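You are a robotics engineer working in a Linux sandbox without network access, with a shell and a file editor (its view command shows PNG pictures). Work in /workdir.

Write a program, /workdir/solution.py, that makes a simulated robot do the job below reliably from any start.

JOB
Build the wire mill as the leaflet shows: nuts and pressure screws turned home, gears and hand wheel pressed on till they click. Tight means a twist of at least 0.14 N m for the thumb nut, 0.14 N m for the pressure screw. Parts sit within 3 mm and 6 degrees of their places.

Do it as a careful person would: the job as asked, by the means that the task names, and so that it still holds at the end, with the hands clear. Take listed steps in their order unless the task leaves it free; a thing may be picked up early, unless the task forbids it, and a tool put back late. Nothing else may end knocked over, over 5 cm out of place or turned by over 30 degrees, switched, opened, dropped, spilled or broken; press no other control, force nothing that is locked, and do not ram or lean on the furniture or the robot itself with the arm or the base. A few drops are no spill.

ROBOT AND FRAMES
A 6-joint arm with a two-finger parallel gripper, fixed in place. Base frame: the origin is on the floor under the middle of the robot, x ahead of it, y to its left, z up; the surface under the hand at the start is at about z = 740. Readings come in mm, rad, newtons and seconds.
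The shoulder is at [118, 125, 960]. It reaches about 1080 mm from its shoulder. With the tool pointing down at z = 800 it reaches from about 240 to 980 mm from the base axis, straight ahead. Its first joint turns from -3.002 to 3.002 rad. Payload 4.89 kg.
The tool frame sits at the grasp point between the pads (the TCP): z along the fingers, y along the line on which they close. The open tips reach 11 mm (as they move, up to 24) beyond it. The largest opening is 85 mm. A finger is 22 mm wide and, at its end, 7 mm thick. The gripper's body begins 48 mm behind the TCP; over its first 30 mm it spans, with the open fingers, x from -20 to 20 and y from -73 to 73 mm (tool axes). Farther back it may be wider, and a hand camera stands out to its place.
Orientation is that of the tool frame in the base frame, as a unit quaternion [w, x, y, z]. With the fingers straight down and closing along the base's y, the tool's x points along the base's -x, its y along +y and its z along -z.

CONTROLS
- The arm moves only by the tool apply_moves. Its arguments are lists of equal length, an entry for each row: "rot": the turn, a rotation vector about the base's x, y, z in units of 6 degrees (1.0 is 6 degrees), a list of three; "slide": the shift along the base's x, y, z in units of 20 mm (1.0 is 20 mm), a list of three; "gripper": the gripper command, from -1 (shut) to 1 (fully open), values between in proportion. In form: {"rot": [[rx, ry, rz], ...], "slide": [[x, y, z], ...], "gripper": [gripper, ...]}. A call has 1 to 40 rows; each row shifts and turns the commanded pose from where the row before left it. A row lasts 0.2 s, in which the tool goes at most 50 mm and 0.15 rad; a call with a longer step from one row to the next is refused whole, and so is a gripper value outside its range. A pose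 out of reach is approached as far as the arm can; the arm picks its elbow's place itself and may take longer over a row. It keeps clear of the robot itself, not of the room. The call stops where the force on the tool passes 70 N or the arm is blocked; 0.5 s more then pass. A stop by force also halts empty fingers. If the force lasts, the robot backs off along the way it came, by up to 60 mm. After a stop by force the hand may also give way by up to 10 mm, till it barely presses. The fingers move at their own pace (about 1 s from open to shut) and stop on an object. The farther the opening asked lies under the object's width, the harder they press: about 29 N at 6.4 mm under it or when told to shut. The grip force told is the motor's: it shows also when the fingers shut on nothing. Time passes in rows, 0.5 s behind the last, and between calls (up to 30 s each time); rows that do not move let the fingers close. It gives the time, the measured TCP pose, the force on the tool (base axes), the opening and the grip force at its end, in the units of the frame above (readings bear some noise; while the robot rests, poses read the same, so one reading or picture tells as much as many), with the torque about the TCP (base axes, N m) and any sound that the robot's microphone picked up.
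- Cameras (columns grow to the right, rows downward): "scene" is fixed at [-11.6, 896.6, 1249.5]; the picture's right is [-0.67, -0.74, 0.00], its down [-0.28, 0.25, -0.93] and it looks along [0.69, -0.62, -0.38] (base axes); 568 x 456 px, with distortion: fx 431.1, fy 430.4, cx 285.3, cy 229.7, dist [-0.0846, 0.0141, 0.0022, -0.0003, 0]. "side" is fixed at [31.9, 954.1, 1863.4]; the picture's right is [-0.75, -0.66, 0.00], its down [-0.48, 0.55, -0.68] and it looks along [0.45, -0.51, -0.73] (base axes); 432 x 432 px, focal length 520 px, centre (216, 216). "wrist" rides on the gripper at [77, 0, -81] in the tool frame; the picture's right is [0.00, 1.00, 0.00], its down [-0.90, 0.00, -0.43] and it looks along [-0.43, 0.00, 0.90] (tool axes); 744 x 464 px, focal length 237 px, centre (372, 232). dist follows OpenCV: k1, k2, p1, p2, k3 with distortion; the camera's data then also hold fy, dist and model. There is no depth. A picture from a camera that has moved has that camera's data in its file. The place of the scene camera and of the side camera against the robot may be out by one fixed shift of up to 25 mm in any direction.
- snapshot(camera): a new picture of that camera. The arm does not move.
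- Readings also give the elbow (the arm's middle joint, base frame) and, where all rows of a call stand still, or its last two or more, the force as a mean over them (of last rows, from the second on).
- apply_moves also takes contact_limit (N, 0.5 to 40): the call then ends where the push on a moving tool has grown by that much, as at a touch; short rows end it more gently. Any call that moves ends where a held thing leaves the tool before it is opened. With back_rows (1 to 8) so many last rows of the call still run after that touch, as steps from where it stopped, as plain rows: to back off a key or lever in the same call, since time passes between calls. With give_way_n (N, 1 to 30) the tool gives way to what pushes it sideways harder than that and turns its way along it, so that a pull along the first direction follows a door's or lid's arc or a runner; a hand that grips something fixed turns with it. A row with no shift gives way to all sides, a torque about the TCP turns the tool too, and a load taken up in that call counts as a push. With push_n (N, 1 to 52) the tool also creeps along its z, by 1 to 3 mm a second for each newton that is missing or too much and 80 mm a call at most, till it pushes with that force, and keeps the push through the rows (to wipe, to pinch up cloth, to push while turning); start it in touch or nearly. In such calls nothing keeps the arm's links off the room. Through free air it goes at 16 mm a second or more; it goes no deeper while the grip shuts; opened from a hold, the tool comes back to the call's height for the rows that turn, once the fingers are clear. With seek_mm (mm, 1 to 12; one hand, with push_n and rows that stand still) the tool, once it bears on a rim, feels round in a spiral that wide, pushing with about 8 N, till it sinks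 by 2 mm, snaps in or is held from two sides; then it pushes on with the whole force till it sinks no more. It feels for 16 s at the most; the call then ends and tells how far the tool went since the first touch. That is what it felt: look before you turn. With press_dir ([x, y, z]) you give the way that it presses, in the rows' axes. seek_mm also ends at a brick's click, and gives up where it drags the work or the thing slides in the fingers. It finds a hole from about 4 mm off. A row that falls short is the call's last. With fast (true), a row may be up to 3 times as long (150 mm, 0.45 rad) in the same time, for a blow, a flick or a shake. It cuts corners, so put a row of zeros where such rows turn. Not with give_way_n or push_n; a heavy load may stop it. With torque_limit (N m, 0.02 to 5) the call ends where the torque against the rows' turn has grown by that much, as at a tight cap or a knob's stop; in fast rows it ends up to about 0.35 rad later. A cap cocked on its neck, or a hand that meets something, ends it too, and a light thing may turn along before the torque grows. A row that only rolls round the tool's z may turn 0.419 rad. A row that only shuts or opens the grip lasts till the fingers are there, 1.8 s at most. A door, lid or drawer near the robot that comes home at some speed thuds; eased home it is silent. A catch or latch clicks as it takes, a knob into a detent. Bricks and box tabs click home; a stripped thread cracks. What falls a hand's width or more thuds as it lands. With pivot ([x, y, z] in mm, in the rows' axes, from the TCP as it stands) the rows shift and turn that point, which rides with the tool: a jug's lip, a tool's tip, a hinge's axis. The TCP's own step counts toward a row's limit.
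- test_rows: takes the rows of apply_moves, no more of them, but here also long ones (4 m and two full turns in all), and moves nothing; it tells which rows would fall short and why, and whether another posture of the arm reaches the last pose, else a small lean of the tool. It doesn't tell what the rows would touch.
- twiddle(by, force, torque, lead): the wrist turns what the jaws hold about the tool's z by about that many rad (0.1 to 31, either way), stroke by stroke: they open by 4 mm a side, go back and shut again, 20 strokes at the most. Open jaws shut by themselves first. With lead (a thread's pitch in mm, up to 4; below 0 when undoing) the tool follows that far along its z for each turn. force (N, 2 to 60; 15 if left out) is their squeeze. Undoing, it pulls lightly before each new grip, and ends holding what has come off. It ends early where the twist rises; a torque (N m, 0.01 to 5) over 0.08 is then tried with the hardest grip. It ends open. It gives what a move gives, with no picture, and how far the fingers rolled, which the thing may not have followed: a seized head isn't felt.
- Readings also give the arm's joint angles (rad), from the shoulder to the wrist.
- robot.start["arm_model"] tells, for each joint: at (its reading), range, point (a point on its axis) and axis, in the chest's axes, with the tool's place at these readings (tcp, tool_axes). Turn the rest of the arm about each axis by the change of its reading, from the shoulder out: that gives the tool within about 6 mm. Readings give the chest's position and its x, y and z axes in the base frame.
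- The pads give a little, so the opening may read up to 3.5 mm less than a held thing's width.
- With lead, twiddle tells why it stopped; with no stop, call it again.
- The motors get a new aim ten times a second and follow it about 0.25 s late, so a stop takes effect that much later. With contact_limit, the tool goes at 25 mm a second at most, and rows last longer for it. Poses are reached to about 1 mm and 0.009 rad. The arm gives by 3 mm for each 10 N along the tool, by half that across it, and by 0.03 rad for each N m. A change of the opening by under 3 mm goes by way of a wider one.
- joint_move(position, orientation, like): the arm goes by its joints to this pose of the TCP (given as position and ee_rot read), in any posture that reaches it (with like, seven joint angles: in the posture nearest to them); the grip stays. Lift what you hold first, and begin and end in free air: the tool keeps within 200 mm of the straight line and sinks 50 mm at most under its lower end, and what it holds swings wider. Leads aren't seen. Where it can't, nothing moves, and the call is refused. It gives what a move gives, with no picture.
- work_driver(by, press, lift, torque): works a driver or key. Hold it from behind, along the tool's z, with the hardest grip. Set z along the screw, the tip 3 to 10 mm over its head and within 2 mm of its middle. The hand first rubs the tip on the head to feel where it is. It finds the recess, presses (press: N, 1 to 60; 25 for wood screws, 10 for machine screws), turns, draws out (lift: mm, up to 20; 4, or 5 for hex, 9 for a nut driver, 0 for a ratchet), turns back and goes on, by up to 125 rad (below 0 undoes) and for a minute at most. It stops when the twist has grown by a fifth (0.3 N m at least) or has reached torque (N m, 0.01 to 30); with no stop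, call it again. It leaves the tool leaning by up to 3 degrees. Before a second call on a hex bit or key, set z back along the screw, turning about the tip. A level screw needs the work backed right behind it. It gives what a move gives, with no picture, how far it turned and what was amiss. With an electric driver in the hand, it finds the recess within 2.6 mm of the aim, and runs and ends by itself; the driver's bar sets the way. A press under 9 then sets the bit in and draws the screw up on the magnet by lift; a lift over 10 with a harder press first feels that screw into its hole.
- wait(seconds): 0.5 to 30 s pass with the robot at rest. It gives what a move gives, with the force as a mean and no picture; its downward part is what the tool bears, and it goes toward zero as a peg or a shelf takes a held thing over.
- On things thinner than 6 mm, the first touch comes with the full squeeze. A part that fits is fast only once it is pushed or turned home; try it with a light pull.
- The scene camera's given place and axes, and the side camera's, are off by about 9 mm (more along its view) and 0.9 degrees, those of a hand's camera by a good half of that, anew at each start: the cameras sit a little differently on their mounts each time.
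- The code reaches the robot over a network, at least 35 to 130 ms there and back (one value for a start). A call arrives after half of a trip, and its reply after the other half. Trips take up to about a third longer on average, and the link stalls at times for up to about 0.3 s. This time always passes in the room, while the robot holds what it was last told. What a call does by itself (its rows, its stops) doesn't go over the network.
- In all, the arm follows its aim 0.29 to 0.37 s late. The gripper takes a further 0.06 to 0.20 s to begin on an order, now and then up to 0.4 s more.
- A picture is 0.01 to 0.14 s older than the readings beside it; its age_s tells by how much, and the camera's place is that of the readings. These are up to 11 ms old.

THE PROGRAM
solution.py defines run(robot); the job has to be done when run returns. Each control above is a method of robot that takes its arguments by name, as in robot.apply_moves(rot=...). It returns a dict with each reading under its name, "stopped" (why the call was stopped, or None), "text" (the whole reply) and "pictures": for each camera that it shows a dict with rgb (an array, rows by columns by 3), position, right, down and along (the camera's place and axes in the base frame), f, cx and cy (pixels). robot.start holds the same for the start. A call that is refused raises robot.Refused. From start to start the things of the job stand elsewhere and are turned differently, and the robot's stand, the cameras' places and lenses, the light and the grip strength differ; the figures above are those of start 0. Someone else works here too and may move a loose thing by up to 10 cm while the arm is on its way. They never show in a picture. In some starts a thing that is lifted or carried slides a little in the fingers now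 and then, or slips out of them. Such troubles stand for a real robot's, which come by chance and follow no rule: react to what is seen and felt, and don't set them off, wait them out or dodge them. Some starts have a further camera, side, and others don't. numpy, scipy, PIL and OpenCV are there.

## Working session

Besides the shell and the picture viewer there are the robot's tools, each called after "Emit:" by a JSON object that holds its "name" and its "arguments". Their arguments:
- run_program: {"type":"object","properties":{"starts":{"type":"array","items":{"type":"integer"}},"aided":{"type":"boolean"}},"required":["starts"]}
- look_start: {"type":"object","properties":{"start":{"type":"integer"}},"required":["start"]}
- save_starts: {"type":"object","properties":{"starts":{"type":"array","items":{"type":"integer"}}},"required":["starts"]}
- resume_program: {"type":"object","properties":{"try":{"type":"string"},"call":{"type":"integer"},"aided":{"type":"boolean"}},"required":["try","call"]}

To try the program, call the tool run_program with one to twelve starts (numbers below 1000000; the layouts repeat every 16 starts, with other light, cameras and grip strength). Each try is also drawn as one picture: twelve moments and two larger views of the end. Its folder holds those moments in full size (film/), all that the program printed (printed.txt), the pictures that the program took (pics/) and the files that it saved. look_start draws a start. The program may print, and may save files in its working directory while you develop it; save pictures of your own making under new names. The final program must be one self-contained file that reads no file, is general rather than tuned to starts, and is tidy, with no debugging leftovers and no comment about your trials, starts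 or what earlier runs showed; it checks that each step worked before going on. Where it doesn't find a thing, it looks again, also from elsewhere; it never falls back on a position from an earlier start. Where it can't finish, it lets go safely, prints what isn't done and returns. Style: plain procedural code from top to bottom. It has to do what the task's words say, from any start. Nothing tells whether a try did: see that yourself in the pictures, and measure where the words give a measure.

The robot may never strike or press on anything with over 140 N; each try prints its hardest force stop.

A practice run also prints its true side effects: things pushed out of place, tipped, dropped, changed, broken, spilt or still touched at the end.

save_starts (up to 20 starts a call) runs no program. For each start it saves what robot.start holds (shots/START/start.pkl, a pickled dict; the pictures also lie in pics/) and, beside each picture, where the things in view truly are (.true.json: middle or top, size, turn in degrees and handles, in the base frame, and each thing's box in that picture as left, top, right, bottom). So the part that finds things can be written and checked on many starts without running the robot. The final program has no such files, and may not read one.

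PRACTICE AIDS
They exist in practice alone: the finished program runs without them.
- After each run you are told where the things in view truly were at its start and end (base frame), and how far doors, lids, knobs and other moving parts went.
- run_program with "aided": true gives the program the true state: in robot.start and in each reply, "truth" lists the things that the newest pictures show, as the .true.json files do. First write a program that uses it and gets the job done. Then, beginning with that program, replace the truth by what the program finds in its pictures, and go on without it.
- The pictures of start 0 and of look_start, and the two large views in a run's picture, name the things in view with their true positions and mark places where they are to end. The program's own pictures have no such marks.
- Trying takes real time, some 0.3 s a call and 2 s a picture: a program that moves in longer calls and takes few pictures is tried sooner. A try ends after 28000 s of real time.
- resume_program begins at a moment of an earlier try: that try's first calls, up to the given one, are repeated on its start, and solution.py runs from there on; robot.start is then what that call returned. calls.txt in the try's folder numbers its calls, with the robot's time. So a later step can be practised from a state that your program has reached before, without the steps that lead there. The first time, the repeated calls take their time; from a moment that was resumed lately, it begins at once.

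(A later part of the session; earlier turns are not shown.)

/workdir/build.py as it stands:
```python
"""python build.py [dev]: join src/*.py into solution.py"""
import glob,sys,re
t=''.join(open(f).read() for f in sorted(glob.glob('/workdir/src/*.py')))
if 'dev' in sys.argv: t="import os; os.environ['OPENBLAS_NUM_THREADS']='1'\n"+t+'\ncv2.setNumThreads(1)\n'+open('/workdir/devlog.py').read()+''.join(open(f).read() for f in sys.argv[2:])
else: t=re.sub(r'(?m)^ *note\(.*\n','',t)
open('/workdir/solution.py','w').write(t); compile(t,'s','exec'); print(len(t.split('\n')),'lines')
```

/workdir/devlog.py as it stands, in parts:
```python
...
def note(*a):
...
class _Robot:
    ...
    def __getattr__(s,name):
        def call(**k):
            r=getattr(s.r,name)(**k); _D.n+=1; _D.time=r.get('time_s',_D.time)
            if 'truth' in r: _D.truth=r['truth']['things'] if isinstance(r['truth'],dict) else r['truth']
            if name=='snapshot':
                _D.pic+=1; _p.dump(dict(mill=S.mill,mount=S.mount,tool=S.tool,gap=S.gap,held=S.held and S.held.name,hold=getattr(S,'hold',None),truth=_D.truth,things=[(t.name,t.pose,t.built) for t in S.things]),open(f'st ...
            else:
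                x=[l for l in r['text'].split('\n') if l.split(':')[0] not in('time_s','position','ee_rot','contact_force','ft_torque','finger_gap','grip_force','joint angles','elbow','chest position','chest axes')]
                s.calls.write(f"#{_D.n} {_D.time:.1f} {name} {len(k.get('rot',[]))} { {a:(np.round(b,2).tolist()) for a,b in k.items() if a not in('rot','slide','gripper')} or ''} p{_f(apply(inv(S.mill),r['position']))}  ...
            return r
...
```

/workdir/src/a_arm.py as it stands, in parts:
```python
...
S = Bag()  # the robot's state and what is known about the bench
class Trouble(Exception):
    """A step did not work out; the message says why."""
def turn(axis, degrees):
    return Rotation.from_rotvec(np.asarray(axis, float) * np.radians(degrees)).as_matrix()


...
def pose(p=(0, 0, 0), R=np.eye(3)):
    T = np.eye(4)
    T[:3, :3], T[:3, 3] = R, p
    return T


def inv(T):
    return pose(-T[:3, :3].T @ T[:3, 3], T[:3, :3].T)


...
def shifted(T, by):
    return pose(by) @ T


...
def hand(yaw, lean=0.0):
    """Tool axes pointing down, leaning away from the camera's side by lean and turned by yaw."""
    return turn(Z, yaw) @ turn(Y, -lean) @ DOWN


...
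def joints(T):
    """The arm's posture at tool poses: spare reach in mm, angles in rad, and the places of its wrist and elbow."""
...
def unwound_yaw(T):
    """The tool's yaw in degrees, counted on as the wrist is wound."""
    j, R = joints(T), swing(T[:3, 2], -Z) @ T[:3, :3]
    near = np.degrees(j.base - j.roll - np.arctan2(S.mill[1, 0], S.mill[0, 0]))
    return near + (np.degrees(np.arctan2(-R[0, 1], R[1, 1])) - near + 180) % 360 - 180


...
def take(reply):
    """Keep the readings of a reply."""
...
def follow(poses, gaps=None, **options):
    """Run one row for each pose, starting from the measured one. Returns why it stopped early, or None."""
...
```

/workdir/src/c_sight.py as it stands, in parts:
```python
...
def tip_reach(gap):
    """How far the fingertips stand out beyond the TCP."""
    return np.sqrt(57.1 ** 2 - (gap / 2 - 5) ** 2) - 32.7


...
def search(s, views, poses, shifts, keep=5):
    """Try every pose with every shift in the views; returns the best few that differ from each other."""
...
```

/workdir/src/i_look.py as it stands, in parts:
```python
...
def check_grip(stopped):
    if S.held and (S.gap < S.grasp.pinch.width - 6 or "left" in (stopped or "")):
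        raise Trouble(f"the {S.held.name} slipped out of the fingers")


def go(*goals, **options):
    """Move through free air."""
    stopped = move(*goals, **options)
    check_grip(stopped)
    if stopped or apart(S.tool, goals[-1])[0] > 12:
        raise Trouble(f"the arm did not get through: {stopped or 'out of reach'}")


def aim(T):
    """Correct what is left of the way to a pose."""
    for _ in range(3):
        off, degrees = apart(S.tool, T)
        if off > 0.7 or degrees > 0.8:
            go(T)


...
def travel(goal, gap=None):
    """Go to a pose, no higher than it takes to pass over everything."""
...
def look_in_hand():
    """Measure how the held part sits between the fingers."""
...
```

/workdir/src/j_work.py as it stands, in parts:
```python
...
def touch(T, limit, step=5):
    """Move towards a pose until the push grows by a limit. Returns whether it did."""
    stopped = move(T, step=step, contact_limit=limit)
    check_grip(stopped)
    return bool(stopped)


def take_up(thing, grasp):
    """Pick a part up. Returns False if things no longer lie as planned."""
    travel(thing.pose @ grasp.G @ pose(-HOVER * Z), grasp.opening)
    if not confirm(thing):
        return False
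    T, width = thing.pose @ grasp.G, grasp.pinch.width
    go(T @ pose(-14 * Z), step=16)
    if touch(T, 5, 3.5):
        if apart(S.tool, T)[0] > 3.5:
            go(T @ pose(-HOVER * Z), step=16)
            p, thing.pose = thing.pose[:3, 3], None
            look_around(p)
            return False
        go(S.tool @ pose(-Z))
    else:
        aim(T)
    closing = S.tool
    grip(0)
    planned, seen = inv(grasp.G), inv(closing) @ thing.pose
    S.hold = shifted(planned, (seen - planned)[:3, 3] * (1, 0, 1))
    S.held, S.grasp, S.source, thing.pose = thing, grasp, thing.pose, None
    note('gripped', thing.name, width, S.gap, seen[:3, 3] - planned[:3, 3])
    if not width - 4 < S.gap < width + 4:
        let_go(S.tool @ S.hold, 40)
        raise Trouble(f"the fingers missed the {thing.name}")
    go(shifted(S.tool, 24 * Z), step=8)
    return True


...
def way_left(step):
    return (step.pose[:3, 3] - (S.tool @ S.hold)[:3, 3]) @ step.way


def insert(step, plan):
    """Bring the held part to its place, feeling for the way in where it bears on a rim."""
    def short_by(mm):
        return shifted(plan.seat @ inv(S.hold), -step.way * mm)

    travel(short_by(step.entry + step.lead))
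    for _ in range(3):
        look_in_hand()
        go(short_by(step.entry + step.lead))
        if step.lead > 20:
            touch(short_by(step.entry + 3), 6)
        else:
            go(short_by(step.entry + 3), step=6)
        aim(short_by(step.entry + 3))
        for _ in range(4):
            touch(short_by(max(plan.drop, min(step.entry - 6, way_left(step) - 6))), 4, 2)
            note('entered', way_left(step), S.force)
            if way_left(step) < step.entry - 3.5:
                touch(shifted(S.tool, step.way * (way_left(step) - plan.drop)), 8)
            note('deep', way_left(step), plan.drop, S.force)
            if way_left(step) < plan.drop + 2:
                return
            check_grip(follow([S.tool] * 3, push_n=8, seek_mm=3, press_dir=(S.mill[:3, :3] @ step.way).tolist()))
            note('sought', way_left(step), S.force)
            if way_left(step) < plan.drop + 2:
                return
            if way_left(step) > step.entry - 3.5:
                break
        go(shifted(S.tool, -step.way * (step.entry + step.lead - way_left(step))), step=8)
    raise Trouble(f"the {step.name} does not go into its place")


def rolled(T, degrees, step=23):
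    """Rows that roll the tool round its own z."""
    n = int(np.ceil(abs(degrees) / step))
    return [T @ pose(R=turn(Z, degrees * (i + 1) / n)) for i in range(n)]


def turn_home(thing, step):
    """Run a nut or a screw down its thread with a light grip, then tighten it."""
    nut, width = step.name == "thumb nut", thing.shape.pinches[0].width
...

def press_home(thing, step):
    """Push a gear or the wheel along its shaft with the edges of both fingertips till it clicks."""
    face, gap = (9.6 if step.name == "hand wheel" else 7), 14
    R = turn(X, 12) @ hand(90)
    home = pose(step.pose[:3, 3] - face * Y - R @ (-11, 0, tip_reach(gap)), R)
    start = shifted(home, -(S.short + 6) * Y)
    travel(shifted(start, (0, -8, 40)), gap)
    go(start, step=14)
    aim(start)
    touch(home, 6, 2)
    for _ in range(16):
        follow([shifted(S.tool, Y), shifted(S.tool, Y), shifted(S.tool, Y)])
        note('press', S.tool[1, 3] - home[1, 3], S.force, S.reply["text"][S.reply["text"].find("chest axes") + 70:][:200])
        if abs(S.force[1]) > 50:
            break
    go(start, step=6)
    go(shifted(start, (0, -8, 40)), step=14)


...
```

View /workdir/runs/013_start1/film.png

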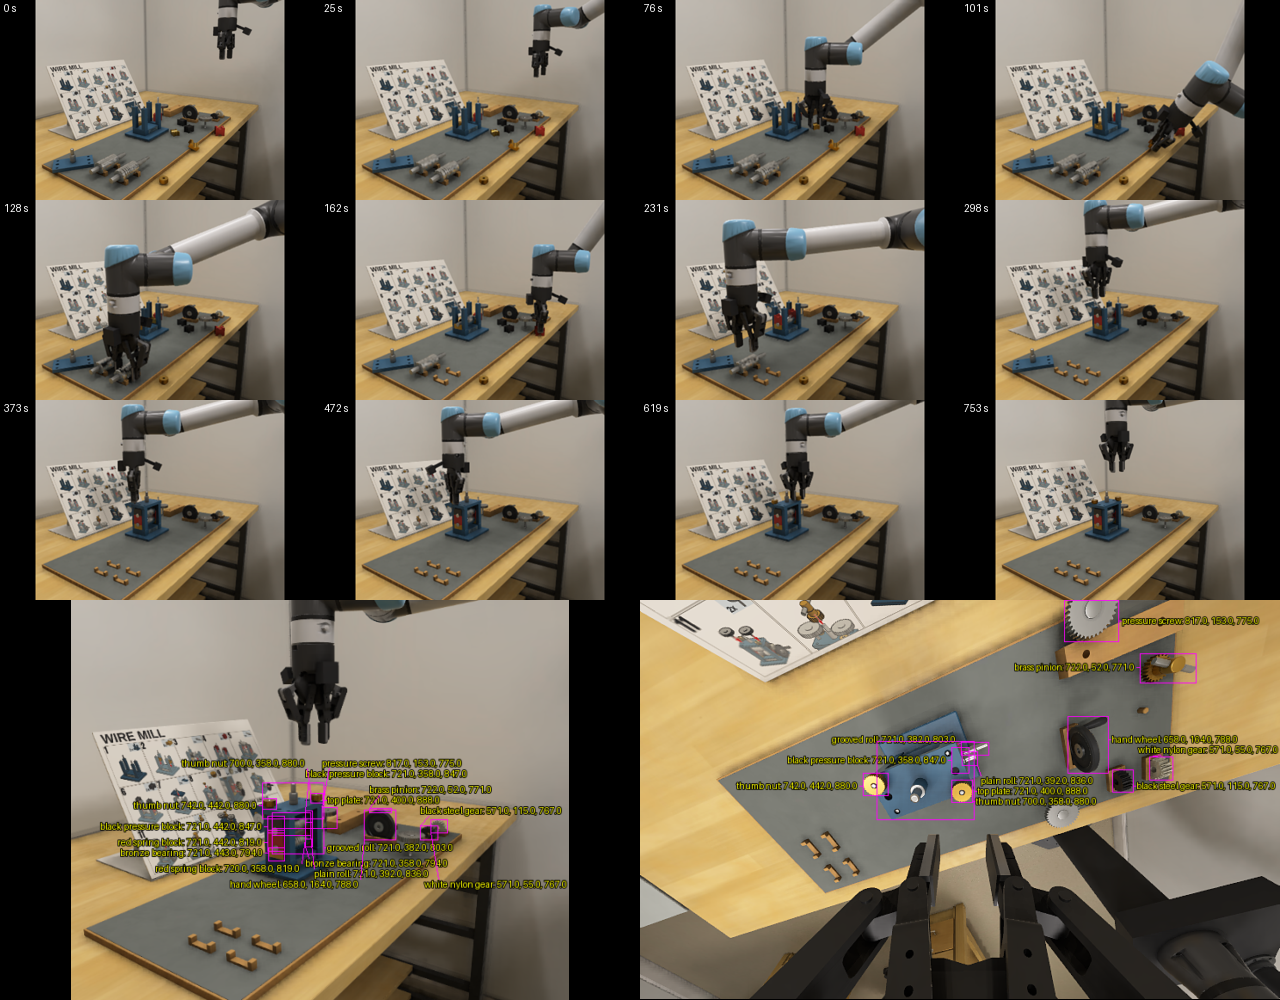

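```bash
cd /workdir && sed -n '216,232p;268,277p' runs/013_start1/replies.txt | cut -c1-420; grep -n 'twiddle' runs/013_start*/replies.txt | cut -c1-500; tail -25 runs/013_start1/log.txt | cut -c1-200
```

```text
#261 491.1 apply_moves 1  p[20.3,42.2,148.9] F[-0.8,-0.6,-0.5] T[-0.02,-0.01,0.02] gap 31.3 0.0 joints allow a turn about the tool's z of: [5.411, -0.524]
#262 497.1 apply_moves 14 {'torque_limit': 0.12} p[21.2,41.9,148.1] F[3.6,-0.9,-0.4] T[-0.04,-0.03,0.05] gap 21.9 7.8 joints allow a turn about the tool's z of: [0.524, -5.411]
#263 500.8 apply_moves 14  p[19.9,41.9,147.9] F[0.3,-0.3,-0.4] T[-0.02,0.0,-0.0] gap 31.4 0.0 joints allow a turn about the tool's z of: [5.411, -0.524]
#264 501.7 apply_moves 1  p[20.6,42.3,147.8] F[-0.9,0.0,-0.2] T[0.01,-0.0,0.06] gap 31.4 0.3 joints allow a turn about the tool's z of: [5.411, -0.524]
#265 507.8 apply_moves 14 {'torque_limit': 0.12} p[21.5,42.7,148.4] F[3.1,1.2,1.4] T[0.04,-0.05,0.03] gap 21.5 7.5 joints allow a turn about the tool's z of: [0.524, -5.411]
#266 511.5 apply_moves 14  p[22.0,41.4,147.7] F[-0.4,0.8,0.3] T[-0.01,0.02,-0.0] gap 31.2 0.0 joints allow a turn about the tool's z of: [5.411, -0.524]
#267 512.4 apply_moves 1  p[21.0,41.8,147.3] F[0.5,-0.2,0.1] T[0.0,0.04,-0.0] gap 31.2 0.0 joints allow a turn about the tool's z of: [5.411, -0.524]
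#268 517.8 apply_moves 14 {'torque_limit': 0.12} p[21.3,42.5,146.0] F[2.7,-0.7,-0.2] T[-0.0,-0.02,0.09] gap 21.4 7.8 joints allow a turn about the tool's z of: [0.524, -5.411]
#269 521.7 apply_moves 14  p[20.0,42.4,147.4] F[0.2,0.6,1.0] T[-0.01,0.0,-0.01] gap 30.7 0.1 joints allow a turn about the tool's z of: [5.411, -0.524]
#270 522.6 apply_moves 1  p[20.8,41.8,147.2] F[-0.3,0.0,-0.3] T[0.04,-0.0,0.01] gap 30.7 0.1 joints allow a turn about the tool's z of: [5.411, -0.524]
#271 528.1 apply_moves 14 {'torque_limit': 0.12} p[21.3,42.1,146.3] F[0.0,0.1,-0.6] T[0.02,0.04,0.07] gap 21.5 7.2 joints allow a turn about the tool's z of: [0.524, -5.411]
#272 532.1 apply_moves 14  p[21.0,42.1,147.3] F[-0.6,0.1,-0.1] T[0.0,0.02,0.02] gap 31.0 0.0 joints allow a turn about the tool's z of: [5.411, -0.524]
#273 533.5 apply_moves 14 {'torque_limit': 0.12} p[21.2,42.1,147.1] F[0.1,-1.0,1.3] T[-0.02,0.03,0.03] gap 21.7 9.1 joints allow a turn about the tool's z of: [5.236, -0.698] | stopped in row 4: the torque grew by the amount asked; the commanded pose is now the measured one
#274 535.1 apply_moves 2  p[21.2,42.0,147.0] F[-0.6,-0.3,-1.0] T[0.01,-0.02,0.01] gap 31.3 0.1 joints allow a turn about the tool's z of: [5.411, -0.524]
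#275 536.1 apply_moves 1  p[21.4,42.0,148.0] F[0.2,-0.5,0.1] T[0.01,-0.0,0.03] gap 31.3 0.0 joints allow a turn about the tool's z of: [5.411, -0.524]
#276 549.0 twiddle 0 {'by': 1.5, 'torque': 0.25} p[21.2,42.0,148.1] F[-0.0,-0.3,-0.2] T[-0.02,0.01,0.01] gap 31.9 0.0 mean force: [0.1, -0.07, -0.21] | fingers rolled: 0.0 | strokes: 2 | stopped: the twist at the wrist rose to the torque asked for
#277 550.5 apply_moves 4  p[20.9,41.7,192.7] F[0.1,0.1,-0.6] T[-0.01,-0.02,0.0] gap 31.1 0.1 joints allow a turn about the tool's z of: [5.236, -0.698]
#316 619.6 apply_moves 1  p[-21.5,-41.6,146.8] F[0.6,0.5,-0.3] T[-0.02,0.0,-0.0] gap 30.9 0.1 joints allow a turn about the tool's z of: [5.411, -0.524]
#317 620.6 apply_moves 1  p[-21.6,-41.8,148.1] F[-1.0,0.6,-0.4] T[-0.01,0.0,0.01] gap 30.9 0.1 joints allow a turn about the tool's z of: [5.411, -0.524]
#318 621.5 apply_moves 1  p[-20.0,-42.1,147.6] F[-0.5,1.3,-0.2] T[0.0,0.02,0.01] gap 30.9 0.1 joints allow a turn about the tool's z of: [5.411, -0.524]
#319 625.2 apply_moves 14 {'torque_limit': 0.12} p[-20.7,-41.7,146.8] F[-5.3,-1.8,0.9] T[-0.03,0.07,0.06] gap 20.6 4.1 joints allow a turn about the tool's z of: [0.524, -5.411]
#320 629.5 apply_moves 14  p[-19.5,-41.5,147.4] F[0.7,0.1,0.3] T[0.01,-0.03,-0.02] gap 30.9 0.1 joints allow a turn about the tool's z of: [5.411, -0.524]
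#321 630.4 apply_moves 1  p[-22.2,-42.0,148.3] F[-0.4,0.6,-0.7] T[0.02,-0.03,0.0] gap 30.9 0.0 joints allow a turn about the tool's z of: [5.411, -0.524]
#322 631.3 apply_moves 1  p[-20.4,-42.2,146.9] F[0.5,-0.2,-0.7] T[0.02,0.03,0.02] gap 30.9 0.1 joints allow a turn about the tool's z of: [5.411, -0.524]
#323 632.3 apply_moves 1  p[-20.4,-42.2,147.0] F[-0.1,0.1,-0.4] T[0.01,-0.0,0.0] gap 30.9 0.1 joints allow a turn about the tool's z of: [5.411, -0.524]
#324 636.0 apply_moves 14 {'torque_limit': 0.12} p[-21.1,-41.9,146.0] F[-2.7,1.7,-0.1] T[0.03,-0.0,0.03] gap 21.0 6.8 joints allow a turn about the tool's z of: [0.524, -5.411]
#325 640.0 apply_moves 14  p[-20.6,-43.7,147.7] F[-0.1,-0.4,-0.3] T[0.03,-0.01,0.0] gap 31.6 0.1 joints allow a turn about the tool's z of: [5.411, -0.524]
runs/013_start1/replies.txt:231:#276 549.0 twiddle 0 {'by': 1.5, 'torque': 0.25} p[21.2,42.0,148.1] F[-0.0,-0.3,-0.2] T[-0.02,0.01,0.01] gap 31.9 0.0 mean force: [0.1, -0.07, -0.21] | fingers rolled: 0.0 | strokes: 2 | stopped: the twist at the wrist rose to the torque asked for
 550.5 #278 p46 plan thumb nut True 22 37 1.47 0.00 0.00 0.00 <[85.1,-60.3,6.8] z[-0.0,0.0,1.0] x[1.0,-0.02,0.0]>
 553.9 #280 p47 confirm thumb nut 0.66 1.00 0.44 <[84.7,-60.1,6.8] z[-0.0,0.0,1.0] x[1.0,-0.02,0.0]>
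      err [-0.68,0.26,-0.15] tilt 0
 559.6 #284 p47 gripped thumb nut 22 21.60 [-0.54,-0.13,0.06]
 563.9 #287 p48 inhand thumb nut [0.58,0.57,0.58,0.44] [[0.31,0.13,0.42,0.07,0.26,-0.03] [-1.7,0.2,2.6,0.1,-1.2,1.1] [-2.0,0.1,2.9,0.8,-2.4,2.2] [0.1,0.0,0.2,-0.3,-33.1,-0.3]] <[-20.6,-42.8,154.9] z[-
      err [0.01,0.44,-0.05] tilt 0
 569.7 #292 p48 entered 3.59 [-0.1,-0.2,-0.6]
 571.0 #293 p48 deep -0.41 0.00 [0.6,-0.3,-0.3]
 583.4 #301 p48 stroke 0 21.40 4.20 [-1.0,2.4,-0.3] [0.00 -0.01 0.04] -121.65 None
 593.7 #306 p48 stroke 1 21.20 4.70 [0.5,3.1,0.3] [0.04 -0.02 0.02] -121.75 None
 603.2 #309 p48 stroke 2 20.40 7.30 [-0.4,-0.6,-1.6] [-0.05 -0.02 0.03] -121.39 None
 615.0 #314 p48 stroke 3 20.80 4.40 [-1.7,-2.5,-0.7] [-0.05 0.01 0.04] -121.49 None
 625.2 #319 p48 stroke 4 20.60 4.10 [-5.3,-1.8,0.9] [-0.03 0.07 0.06] -121.91 None
 636.0 #324 p48 stroke 5 21.00 6.80 [-2.7,1.7,-0.1] [0.03 0.00 0.03] -121.75 None
 646.5 #329 p48 stroke 6 20.70 4.60 [0.5,-2.7,-0.2] [-0.03 0.00 0.03] -121.75 None
 655.9 #333 p48 stroke 7 21.70 8.40 [-2.1,-1.1,0.8] [-0.04 0.02 0.03] -121.24 None
 669.1 #338 p48 stroke 8 21.70 9.20 [-0.3,0.6,-0.5] [0.04 -0.01 0.03] -121.24 None
 680.7 #342 p48 stroke 9 21.50 7.50 [-0.9,-0.2,0.2] [-0.05 0.01 0.03] -121.14 None
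 690.9 #345 p48 stroke 10 21.40 7.70 [-3.4,0.5,0.4] [0.04 0.05 0.06] -121.55 None
 701.5 #348 p48 stroke 11 21.60 7.70 [-1.0,-0.6,-0.1] [-0.02 -0.01 0.04] -121.75 None
 712.2 #351 p48 stroke 12 21.70 7.50 [-3.0,-1.8,-0.1] [-0.02 0.02 0.07] -121.75 None
 722.6 #354 p48 stroke 13 21.60 7.30 [-4.6,0.0,0.2] [0.00 0.05 0.11] -121.65 None
 734.8 #358 p48 stroke 14 21.50 8.80 [-2.6,1.5,-0.3] [-0.01 0.02 0.07] -121.14 None
 746.7 #363 p48 stroke 15 21.50 7.10 [2.4,1.4,-0.2] [0.02 -0.06 0.08] -121.49 None
 753.1 #366 p48 END cpu 51 real 1407
```

```bash
cd /workdir && cut -c1-150 runs/013_start7/log.txt | grep -v ' find \| there \|cpu\|seated\|true' | tail -n +2 | awk '{ if ($4=="inhand") print $1,$2,$3,$4,$5,$6,$7,$8; else print }' | cut -c1-125
```

```text
  46.4 #30 p15 STEP 0 bearing
  46.4 #30 p15 plan bearing False 22.60 37.60 2.50 0.00 23.51 45.00 <[-29.6,372.5,3.3] z[0.0,0.39,0.92] x[-0.96,0.26,-0.11]>
  79.8 #32 p16 confirm bearing 0.70 1.00 0.21 <[-29.7,372.5,3.3] z[0.0,0.39,0.92] x[-0.96,0.26,-0.11]>
      err [-0.27,-0.56,-0.39] tilt 24
  85.9 #36 p16 gripped bearing 22.60 22.70 [0.13,0.09,0.08]
90.6 #39 p17 inhand bearing [0.74,0.75,0.61,0.73] [[0.5,0.1,-0.1,0.4,2.1,0.5] [1.5,0.0,-0.5,0.7,7.5,0.7]
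      err [-0.85,-0.15,0.1] tilt 1
  97.0 #43 p17 plan bearing True 22.60 37.60 1.42 2.50 0.00 0.00 <[-50.0,150.0,8.4] z[-0.0,0.0,1.0] x[-0.5,0.87,-0.0]>
 100.3 #45 p18 confirm bearing 0.75 1.00 1.20 <[-50.6,149.0,8.4] z[-0.0,0.0,1.0] x[-0.5,0.86,-0.0]>
      err [-0.63,0.14,0.7] tilt 0
 106.2 #49 p18 gripped bearing 22.60 22.80 [0.13,0.29,0.55]
110.5 #52 p19 inhand bearing [0.72,0.72,0.54,0.43] [[-0.29,0.19,0.46,0.05,-0.97,0.17] [-0.7,0.2,1.0,0.1,-1.3,0.2]
      err [0.72,-0.23,-0.56] tilt 0
 118.6 #58 p19 entered 71.24 [1.1,0.1,-0.9]
 122.2 #59 p19 deep 4.54 2.50 [3.7,-0.7,2.0]
 128.9 #60 p19 sought 0.14 [1.9,-0.9,6.3]
 131.9 #63 p20 STEP 1 bearing
 131.9 #63 p20 plan bearing False 33.60 48.60 0.99 0.00 0.00 0.00 <[14.8,-259.8,8.4] z[-0.0,0.0,1.0] x[1.0,0.01,0.0]>
 135.9 #65 p21 confirm bearing 0.72 1.00 0.52 <[15.0,-260.3,8.4] z[-0.0,0.0,1.0] x[1.0,0.01,0.0]>
      err [-0.16,-0.45,0.7] tilt 0
 142.3 #69 p21 gripped bearing 33.60 34.00 [-0.23,0.03,-0.17]
146.4 #72 p22 inhand bearing [0.78,0.77,0.6,0.45] [[0.1,0.1,0.3,0.2,-1.2,-0.2] [-0.1,0.1,0.6,0.2,-1.3,-0.3]
      err [0.08,-0.28,0.27] tilt 1
 153.1 #76 p22 plan bearing True 22.60 37.60 1.55 2.50 0.00 0.00 <[-90.0,-120.0,8.4] z[0.0,0.0,1.0] x[1.0,-0.0,-0.0]>
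 157.3 #78 p23 confirm bearing 0.72 1.00 0.68 <[-89.6,-119.5,8.4] z[0.0,0.0,1.0] x[1.0,0.0,-0.0]>
      err [-0.1,0.34,0.7] tilt 0
 162.4 #81 p23 gripped bearing 22.60 22.60 [0.25,0.02,0.64]
167.9 #84 p24 inhand bearing [0.76,0.76,0.5,0.45] [[-0.1,-0.0,0.0,-0.0,-1.1,0.1] [-0.5,-0.0,0.4,-0.0,-1.4,0.2]
      err [0.37,0.2,0.19] tilt 0
 175.0 #89 p24 entered 72.19 [0.2,-3.0,0.1]
 178.6 #90 p24 deep 1.69 2.50 [-0.1,-4.2,-1.7]
 181.5 #93 p25 STEP 2 grooved roll
 181.5 #93 p25 plan grooved roll True 32 47 1.23 0.00 0.00 0.00 <[-145.0,275.0,19.6] z[0.0,-1.0,0.0] x[1.0,0.0,0.0]>
 186.1 #95 p26 confirm grooved roll 0.57 0.62 0.22 <[-144.9,275.0,19.6] z[-0.0,-1.0,0.0] x[1.0,-0.0,-0.0]>
      err [-0.22,0.86,-0.1] tilt 90
 194.9 #101 p26 gripped grooved roll 32 31.30 [0.15,-0.58,0.17]
199.7 #104 p27 inhand grooved roll [0.66,0.62,0.3,0.31] [[-0.36,-0.1,-0.34,0.17,0.89,0.05]
      err [-0.11,0.2,0.57] tilt 90
 209.5 #109 p27 entered 9.95 [-0.4,0.1,-4.2]
 210.7 #110 p27 deep 0.64 0.00 [0.1,-1.5,-3.0]
 213.5 #113 p28 STEP 3 red block
 213.5 #113 p28 plan red block True 22.60 37.60 1.58 2.50 0.00 0.00 <[-93.1,-23.2,16.2] z[0.0,0.0,1.0] x[0.09,1.0,-0.0]>
 218.7 #115 p29 confirm red block 0.71 1.00 0.22 <[-93.2,-23.0,16.2] z[0.0,0.0,1.0] x[0.09,1.0,-0.0]>
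      err [-0.17,-0.1,0.55] tilt 0
 223.7 #118 p29 gripped red block 22.60 22.90 [-0.26,0.26,-0.5]
227.9 #121 p30 inhand red block [0.73,0.73,0.49,0.73] [[-0.24,0.12,-0.16,0.02,-0.26,0.11]
      err [-0.23,0.07,0.22] tilt 1
 234.1 #125 p30 entered 53.91 [1.4,-2.4,1.7]
 237.2 #126 p30 deep 1.91 2.50 [0.4,0.0,-1.1]
 240.0 #129 p31 STEP 4 red block
 240.0 #129 p31 plan red block True 22.60 37.60 1.61 2.50 0.00 0.00 <[49.1,104.0,16.3] z[-0.0,-0.0,1.0] x[-0.88,0.48,-0.0]>
 245.0 #131 p32 confirm red block 0.72 1.00 0.43 <[49.0,103.8,16.3] z[-0.0,-0.0,1.0] x[-0.88,0.48,-0.0]>
      err [-0.11,0.13,0.55] tilt 0
 252.2 #136 p32 gripped red block 22.60 22.80 [-0.22,0.29,-0.01]
264.2 #140 p33 inhand red block [0.72,0.72,0.46,0.48] [[0.08,-0.11,-0.49,-0.09,-0.82,-0.44]
      err [0.17,-0.08,0.84] tilt 0
 271.4 #145 p33 entered 55.34 [1.1,0.0,1.0]
 274.4 #146 p33 deep 2.74 2.50 [3.3,1.1,2.1]
 277.2 #149 p34 STEP 5 plain roll
 277.2 #149 p34 plan plain roll True 32 47 1.18 0.00 7.50 7.50 <[-75.0,275.0,19.6] z[0.0,-1.0,0.0] x[1.0,0.0,0.0]>
 281.4 #151 p35 confirm plain roll 0.59 0.70 0.42 <[-74.8,274.7,19.6] z[-0.0,-1.0,0.0] x[1.0,-0.0,-0.0]>
      err [-0.17,0.49,-0.1] tilt 90
 288.2 #156 p35 gripped plain roll 32 31.40 [-0.34,0.07,-0.34]
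292.9 #159 p36 inhand plain roll [0.59,0.52,0.28,0.37] [[-0.4,0.04,0.6,-0.86,0.21,-0.06]
      err [-0.04,-0.08,-0.2] tilt 90
 299.1 #162 p36 entered 9.96 [0.7,0.1,-4.6]
 300.3 #163 p36 deep 0.16 0.00 [0.3,0.6,-3.8]
 303.3 #166 p37 STEP 6 black block
 303.3 #166 p37 plan black block True 22.60 37.60 1.55 7.50 0.00 0.00 <[-178.1,6.0,11.4] z[0.0,0.0,1.0] x[0.38,0.92,-0.0]>
 307.6 #168 p38 confirm black block 0.46 0.41 0.49 <[-177.8,5.9,11.4] z[0.0,0.0,1.0] x[0.37,0.93,-0.0]>
      err [0.1,0.58,0.7] tilt 0
 314.4 #173 p38 gripped black block 22.60 22.80 [-0.02,0.4,0.34]
318.6 #176 p39 inhand black block [0.68,0.71,0.57,0.47] [[-0.38,-0.18,0.56,-0.17,0.1,-0.12]
      err [-0.13,0.35,-0.05] tilt 0
 324.8 #180 p39 entered 20.95 [0.21,-0.64,-0.0]
 326.2 #181 p39 deep 7.34 7.50 [-0.07,0.35,-0.8]
 329.8 #184 p40 STEP 7 black block
 329.8 #184 p40 plan black block True 22.60 37.60 2.28 2.50 7.50 7.50 <[-216.2,-355.0,-0.6] z[-0.0,0.0,1.0] x[-1.0,0.06,-0.0]
 333.7 #186 p41 confirm black block 0.71 1.00 0.30 <[-216.0,-355.0,-0.6] z[-0.0,0.0,1.0] x[-1.0,0.07,-0.0]>
      err [0.07,0.25,0.7] tilt 0
 342.0 #192 p41 gripped black block 22.60 22.80 [0.31,-0.6,-0.46]
347.5 #195 p42 inhand black block [0.72,0.73,0.65,0.64] [[-0.31,-0.13,0.51,-0.05,-0.26,-0.45]
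      err [0.88,0.09,-0.33] tilt 0
 355.6 #201 p42 entered 20.13 [0.1,-1.1,-1.1]
 357.3 #202 p42 deep 2.83 2.50 [-0.6,0.2,-1.3]
 360.1 #205 p43 STEP 8 top plate
 360.1 #205 p43 plan top plate True 16 31 1.87 0.00 15.00 15.00 <[13.1,263.1,10.0] z[-0.0,-0.0,1.0] x[0.93,0.36,0.0]>
 364.6 #207 p44 confirm top plate 0.84 0.99 0.31 <[13.0,262.8,10.0] z[-0.0,-0.0,1.0] x[0.93,0.36,0.0]>
      err [-0.02,0.06,-0.2] tilt 0
 369.3 #210 p44 gripped top plate 16 15.90 [0.19,-0.19,0.19]
373.6 #213 p45 inhand top plate [0.79,0.78,0.26,0.4] [[-0.2,-0.22,-0.03,-0.07,0.07,-0.15]
      err [-0.7,-0.04,0.06] tilt 0
 381.1 #219 p45 entered 18.95 [0.7,-0.3,-4.6]
 382.7 #220 p45 deep 0.35 0.00 [0.0,-0.1,-4.2]
 385.7 #223 p46 STEP 9 thumb nut
 385.7 #223 p46 plan thumb nut True 22 37 1.28 0.00 0.00 0.00 <[79.2,-143.9,6.8] z[-0.0,0.0,1.0] x[1.0,0.01,0.0]>
 390.7 #225 p47 confirm thumb nut 0.65 1.00 0.28 <[79.2,-144.2,6.8] z[-0.0,0.0,1.0] x[1.0,0.01,0.0]>
      err [0.4,-0.3,0.1] tilt 0
 398.8 #231 p47 gripped thumb nut 22 21.80 [-0.41,0.67,0.01]
403.2 #234 p48 inhand thumb nut [0.57,0.56,0.55,0.57] [[-0.14,0.02,0.13,0.01,-0.2,0.01]
      err [-0.08,0.05,-0.03] tilt 0
 410.8 #240 p48 entered 2.17 [0.78,0.78,0.0]
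 411.9 #241 p48 deep 0.87 0.00 [-0.35,0.21,-0.4]
 427.8 #248 p48 stroke 0 21.20 7.30 [0.35,0.21,-0.3] [0.02 0.02 0.05] -116.58 None
 435.7 #250 p48 stroke 1 21.10 3.60 [0.99,-0.28,-0.0] [-0.03 -0.01 0.03] -116.58 None
 446.5 #255 p48 stroke 2 20.60 6.10 [3.6,1.8,0.4] [0.01 -0.05 0.04] -116.47 None
 454.8 #257 p48 stroke 3 21.10 4.00 [3.0,-1.1,-0.4] [-0.05 0.01 0.05] -117.17 None
 464.1 #260 p48 stroke 4 20.80 6.30 [0.8,3.0,0.4] [0.02 -0.01 0.01] -116.58 None
 473.9 #264 p48 stroke 5 20.60 4.50 [-4.3,-1.5,-0.3] [0.02 0.05 0.02] -116.47 None
 482.6 #266 p48 stroke 6 21.00 5.90 [-1.1,-0.3,0.2] [-0.07 0.03 0.01] -116.70 None
 493.1 #270 p48 stroke 7 21.10 8.00 [-0.4,-0.4,-1.1] [0.05 0.08 0.01] -116.70 None
 503.5 #272 p48 stroke 8 21.50 9.80 [-0.64,0.49,-0.1] [-0.02 0.00 0.05] -116.36 None
 514.6 #275 p48 stroke 9 21.70 9.00 [-0.85,-0.14,0.2] [0.01 0.03 0.06] -116.70 None
 525.0 #277 p48 stroke 10 21.70 8.60 [-3.3,0.3,0.6] [0.08 0.06 0.11] -117.05 None
 538.5 #282 p48 stroke 11 21.60 9.30 [0.07,-0.35,0.2] [0.01 -0.02 0.06] -116.70 None
 549.5 #285 p48 stroke 12 21.80 9.00 [-0.71,0.28,0.1] [-0.02 -0.04 0.06] -116.36 None
 562.4 #290 p48 stroke 13 21.90 9.00 [1.3,0.6,-0.2] [0.03 0.03 0.09] -116.36 None
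 572.3 #292 p48 stroke 14 21.70 7.20 [-0.2,1.2,0.2] [0.03 0.02 0.08] -116.58 None
 584.4 #296 p48 stroke 15 21.50 8.80 [0.99,-0.71,0.2] [0.00 0.03 0.08] -116.58 None
```

```bash
cd /workdir && python - <<'E'
f='src/j_work.py'; t=open(f).read()
old=t[t.index('def insert(step, plan):'):t.index('def press_home')]
new='''def insert(step, plan):
    """Bring the held part to its place, feeling for the way in where it bears on a rim."""
    def short_by(mm):
        return shifted(plan.seat @ inv(S.hold), -step.way * mm)

    travel(short_by(step.entry + step.lead))
    for _ in range(3):
        look_in_hand()
        go(short_by(step.entry + step.lead))
        if step.lead > 20:
            touch(short_by(step.entry + 3), 6)
        else:
            go(short_by(step.entry + 3), step=6)
        aim(short_by(step.entry + 3))
        for _ in range(4):
            met = touch(short_by(max(plan.drop, min(step.entry - 6, way_left(step) - 6))), 4, 2)
            note('entered', met, way_left(step), S.force)
            if way_left(step) < step.entry - 3.5:
                met = touch(shifted(S.tool, step.way * (way_left(step) - plan.drop)), 8)
                note('deep', met, way_left(step), plan.drop, S.force)
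                if not met or way_left(step) < plan.drop + 2.5:
                    return
            check_grip(follow([S.tool] * 3, push_n=8, seek_mm=3, press_dir=(S.mill[:3, :3] @ step.way).tolist()))
            note('sought', way_left(step), S.force)
            if way_left(step) < plan.drop + 2.5:
                return
            if way_left(step) > step.entry - 3.5:
                break
        go(shifted(S.tool, -step.way * (step.entry + step.lead - way_left(step))), step=8)
    raise Trouble(f"the {step.name} does not go into its place")


def roll_to(yaw, gap, **options):
    """Set the fingers, then roll the upright tool to a yaw."""
    by = yaw - unwound_yaw(S.tool)
    n = int(abs(by) / 23) + 1
    rows = [pose(S.tool[:3, 3], turn(Z, by * i / n) @ S.tool[:3, :3]) for i in range(n + 1)]
    return follow(rows, [gap] * len(rows), **options)


def turn_home(thing, step):
    """Run a nut or a screw down its thread with a grip that slides before it strips, then tighten it."""
    nut, width = step.name == "thumb nut", S.width
    place = np.r_[step.pose[:2, 3], (123.5 if nut else 138.5) + tip_reach(width)]
    free = unwound_yaw(S.tool) + np.degrees(joints(S.tool).roll)
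    middle, half = (free, 140) if nut else (90 if free > 0 else -90, 60)
    half = min(half, 165 - abs(middle - free))
    start = pose(place, hand(middle + half))
    S.asked = width + 9
    go(shifted(S.tool, (place[2] + 25 - S.tool[2, 3]) * Z), shifted(start, 25 * Z))
    touch(start, 6)
    for stroke in range(14 if nut else 50):
        aim(start, 1.6 if stroke else 0.7)
        stopped = roll_to(middle - half, width - 117 / width, torque_limit=0.1)
        note('stroke', stroke, S.gap, S.reply["grip_force"], S.force, S.reply["ft_torque"], unwound_yaw(S.tool) - middle, stopped)
        roll_to(middle + half, width + 9)
        if stopped:
            aim(start)
            stopped = take(S.robot.twiddle(by=1.5, torque=0.25))
            note('twiddle', unwound_yaw(S.tool) - middle, stopped)
            roll_to(middle + half, width + 9)
            if "twist" in (stopped or ""):
                go(shifted(S.tool, 45 * Z), step=14)
                return
    go(shifted(S.tool, 45 * Z), step=14)
    raise Trouble(f"the {step.name} does not get tight")


'''
t=t.replace(old,new)
t=t.replace("S.held, S.grasp, S.source, thing.pose = thing, grasp, thing.pose, None","S.held, S.grasp, S.width, S.source, thing.pose = thing, grasp, S.gap, thing.pose, None")
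t=t.replace("    for _ in range(16):\n        follow([shifted(S.tool, Y)","    for _ in range(26):\n        follow([shifted(S.tool, Y)")
t=t.replace("""S.force, S.reply["text"][S.reply["text"].find("chest axes") + 70:][:200])""","""S.force, [(k, v) for k, v in S.reply.items() if 'sound' in k or 'hear' in k or 'micro' in k])""")
t=t.replace("if abs(S.force[1]) > 50:","if abs(S.force[1]) > 45:")
open(f,'w').write(t)
f='src/i_look.py'; t=open(f).read()
t=t.replace('def aim(T):','def aim(T, within=0.7):').replace("if off > 0.7 or degrees > 0.8:","if off > within or degrees > within + 0.2:")
open(f,'w').write(t)
f='devlog.py'; t=open(f).read()
t=t.replace("'chest position','chest axes')]","'chest position','chest axes',\"joints allow a turn about the tool's z of\")]")
open(f,'w').write(t)
E
cat > tmp/keep.py <<'E'

_carry=carry_out
def carry_out(step):
    try: _carry(step)
    except Trouble as e:
        note('FAILED',str(e)); print('F',step.name)
        if S.held or not step.fasten: raise
E
cat > lg.py <<'E'
"""python lg.py RUN [pattern]: brief of the logs of a batch"""
import sys,glob,re
pat=sys.argv[2] if len(sys.argv)>2 else r'TROUBLE|FAILED|END|Error|sought|twiddle| plan .* False'
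for d in sorted(glob.glob(f'/workdir/runs/{sys.argv[1]}_start*'),key=lambda s:int(s.split('start')[1])):
    print('==',d[14:]); st=''
    for l in open(d+'/log.txt'):
        if ' STEP ' in l: st=l.split()[4]
        if re.search(pat,l): print(f's{st}',l.strip()[:int(sys.argv[3]) if len(sys.argv)>3 else 110])
E
python build.py dev tmp/keep.py
```

```text
1818 lines
```

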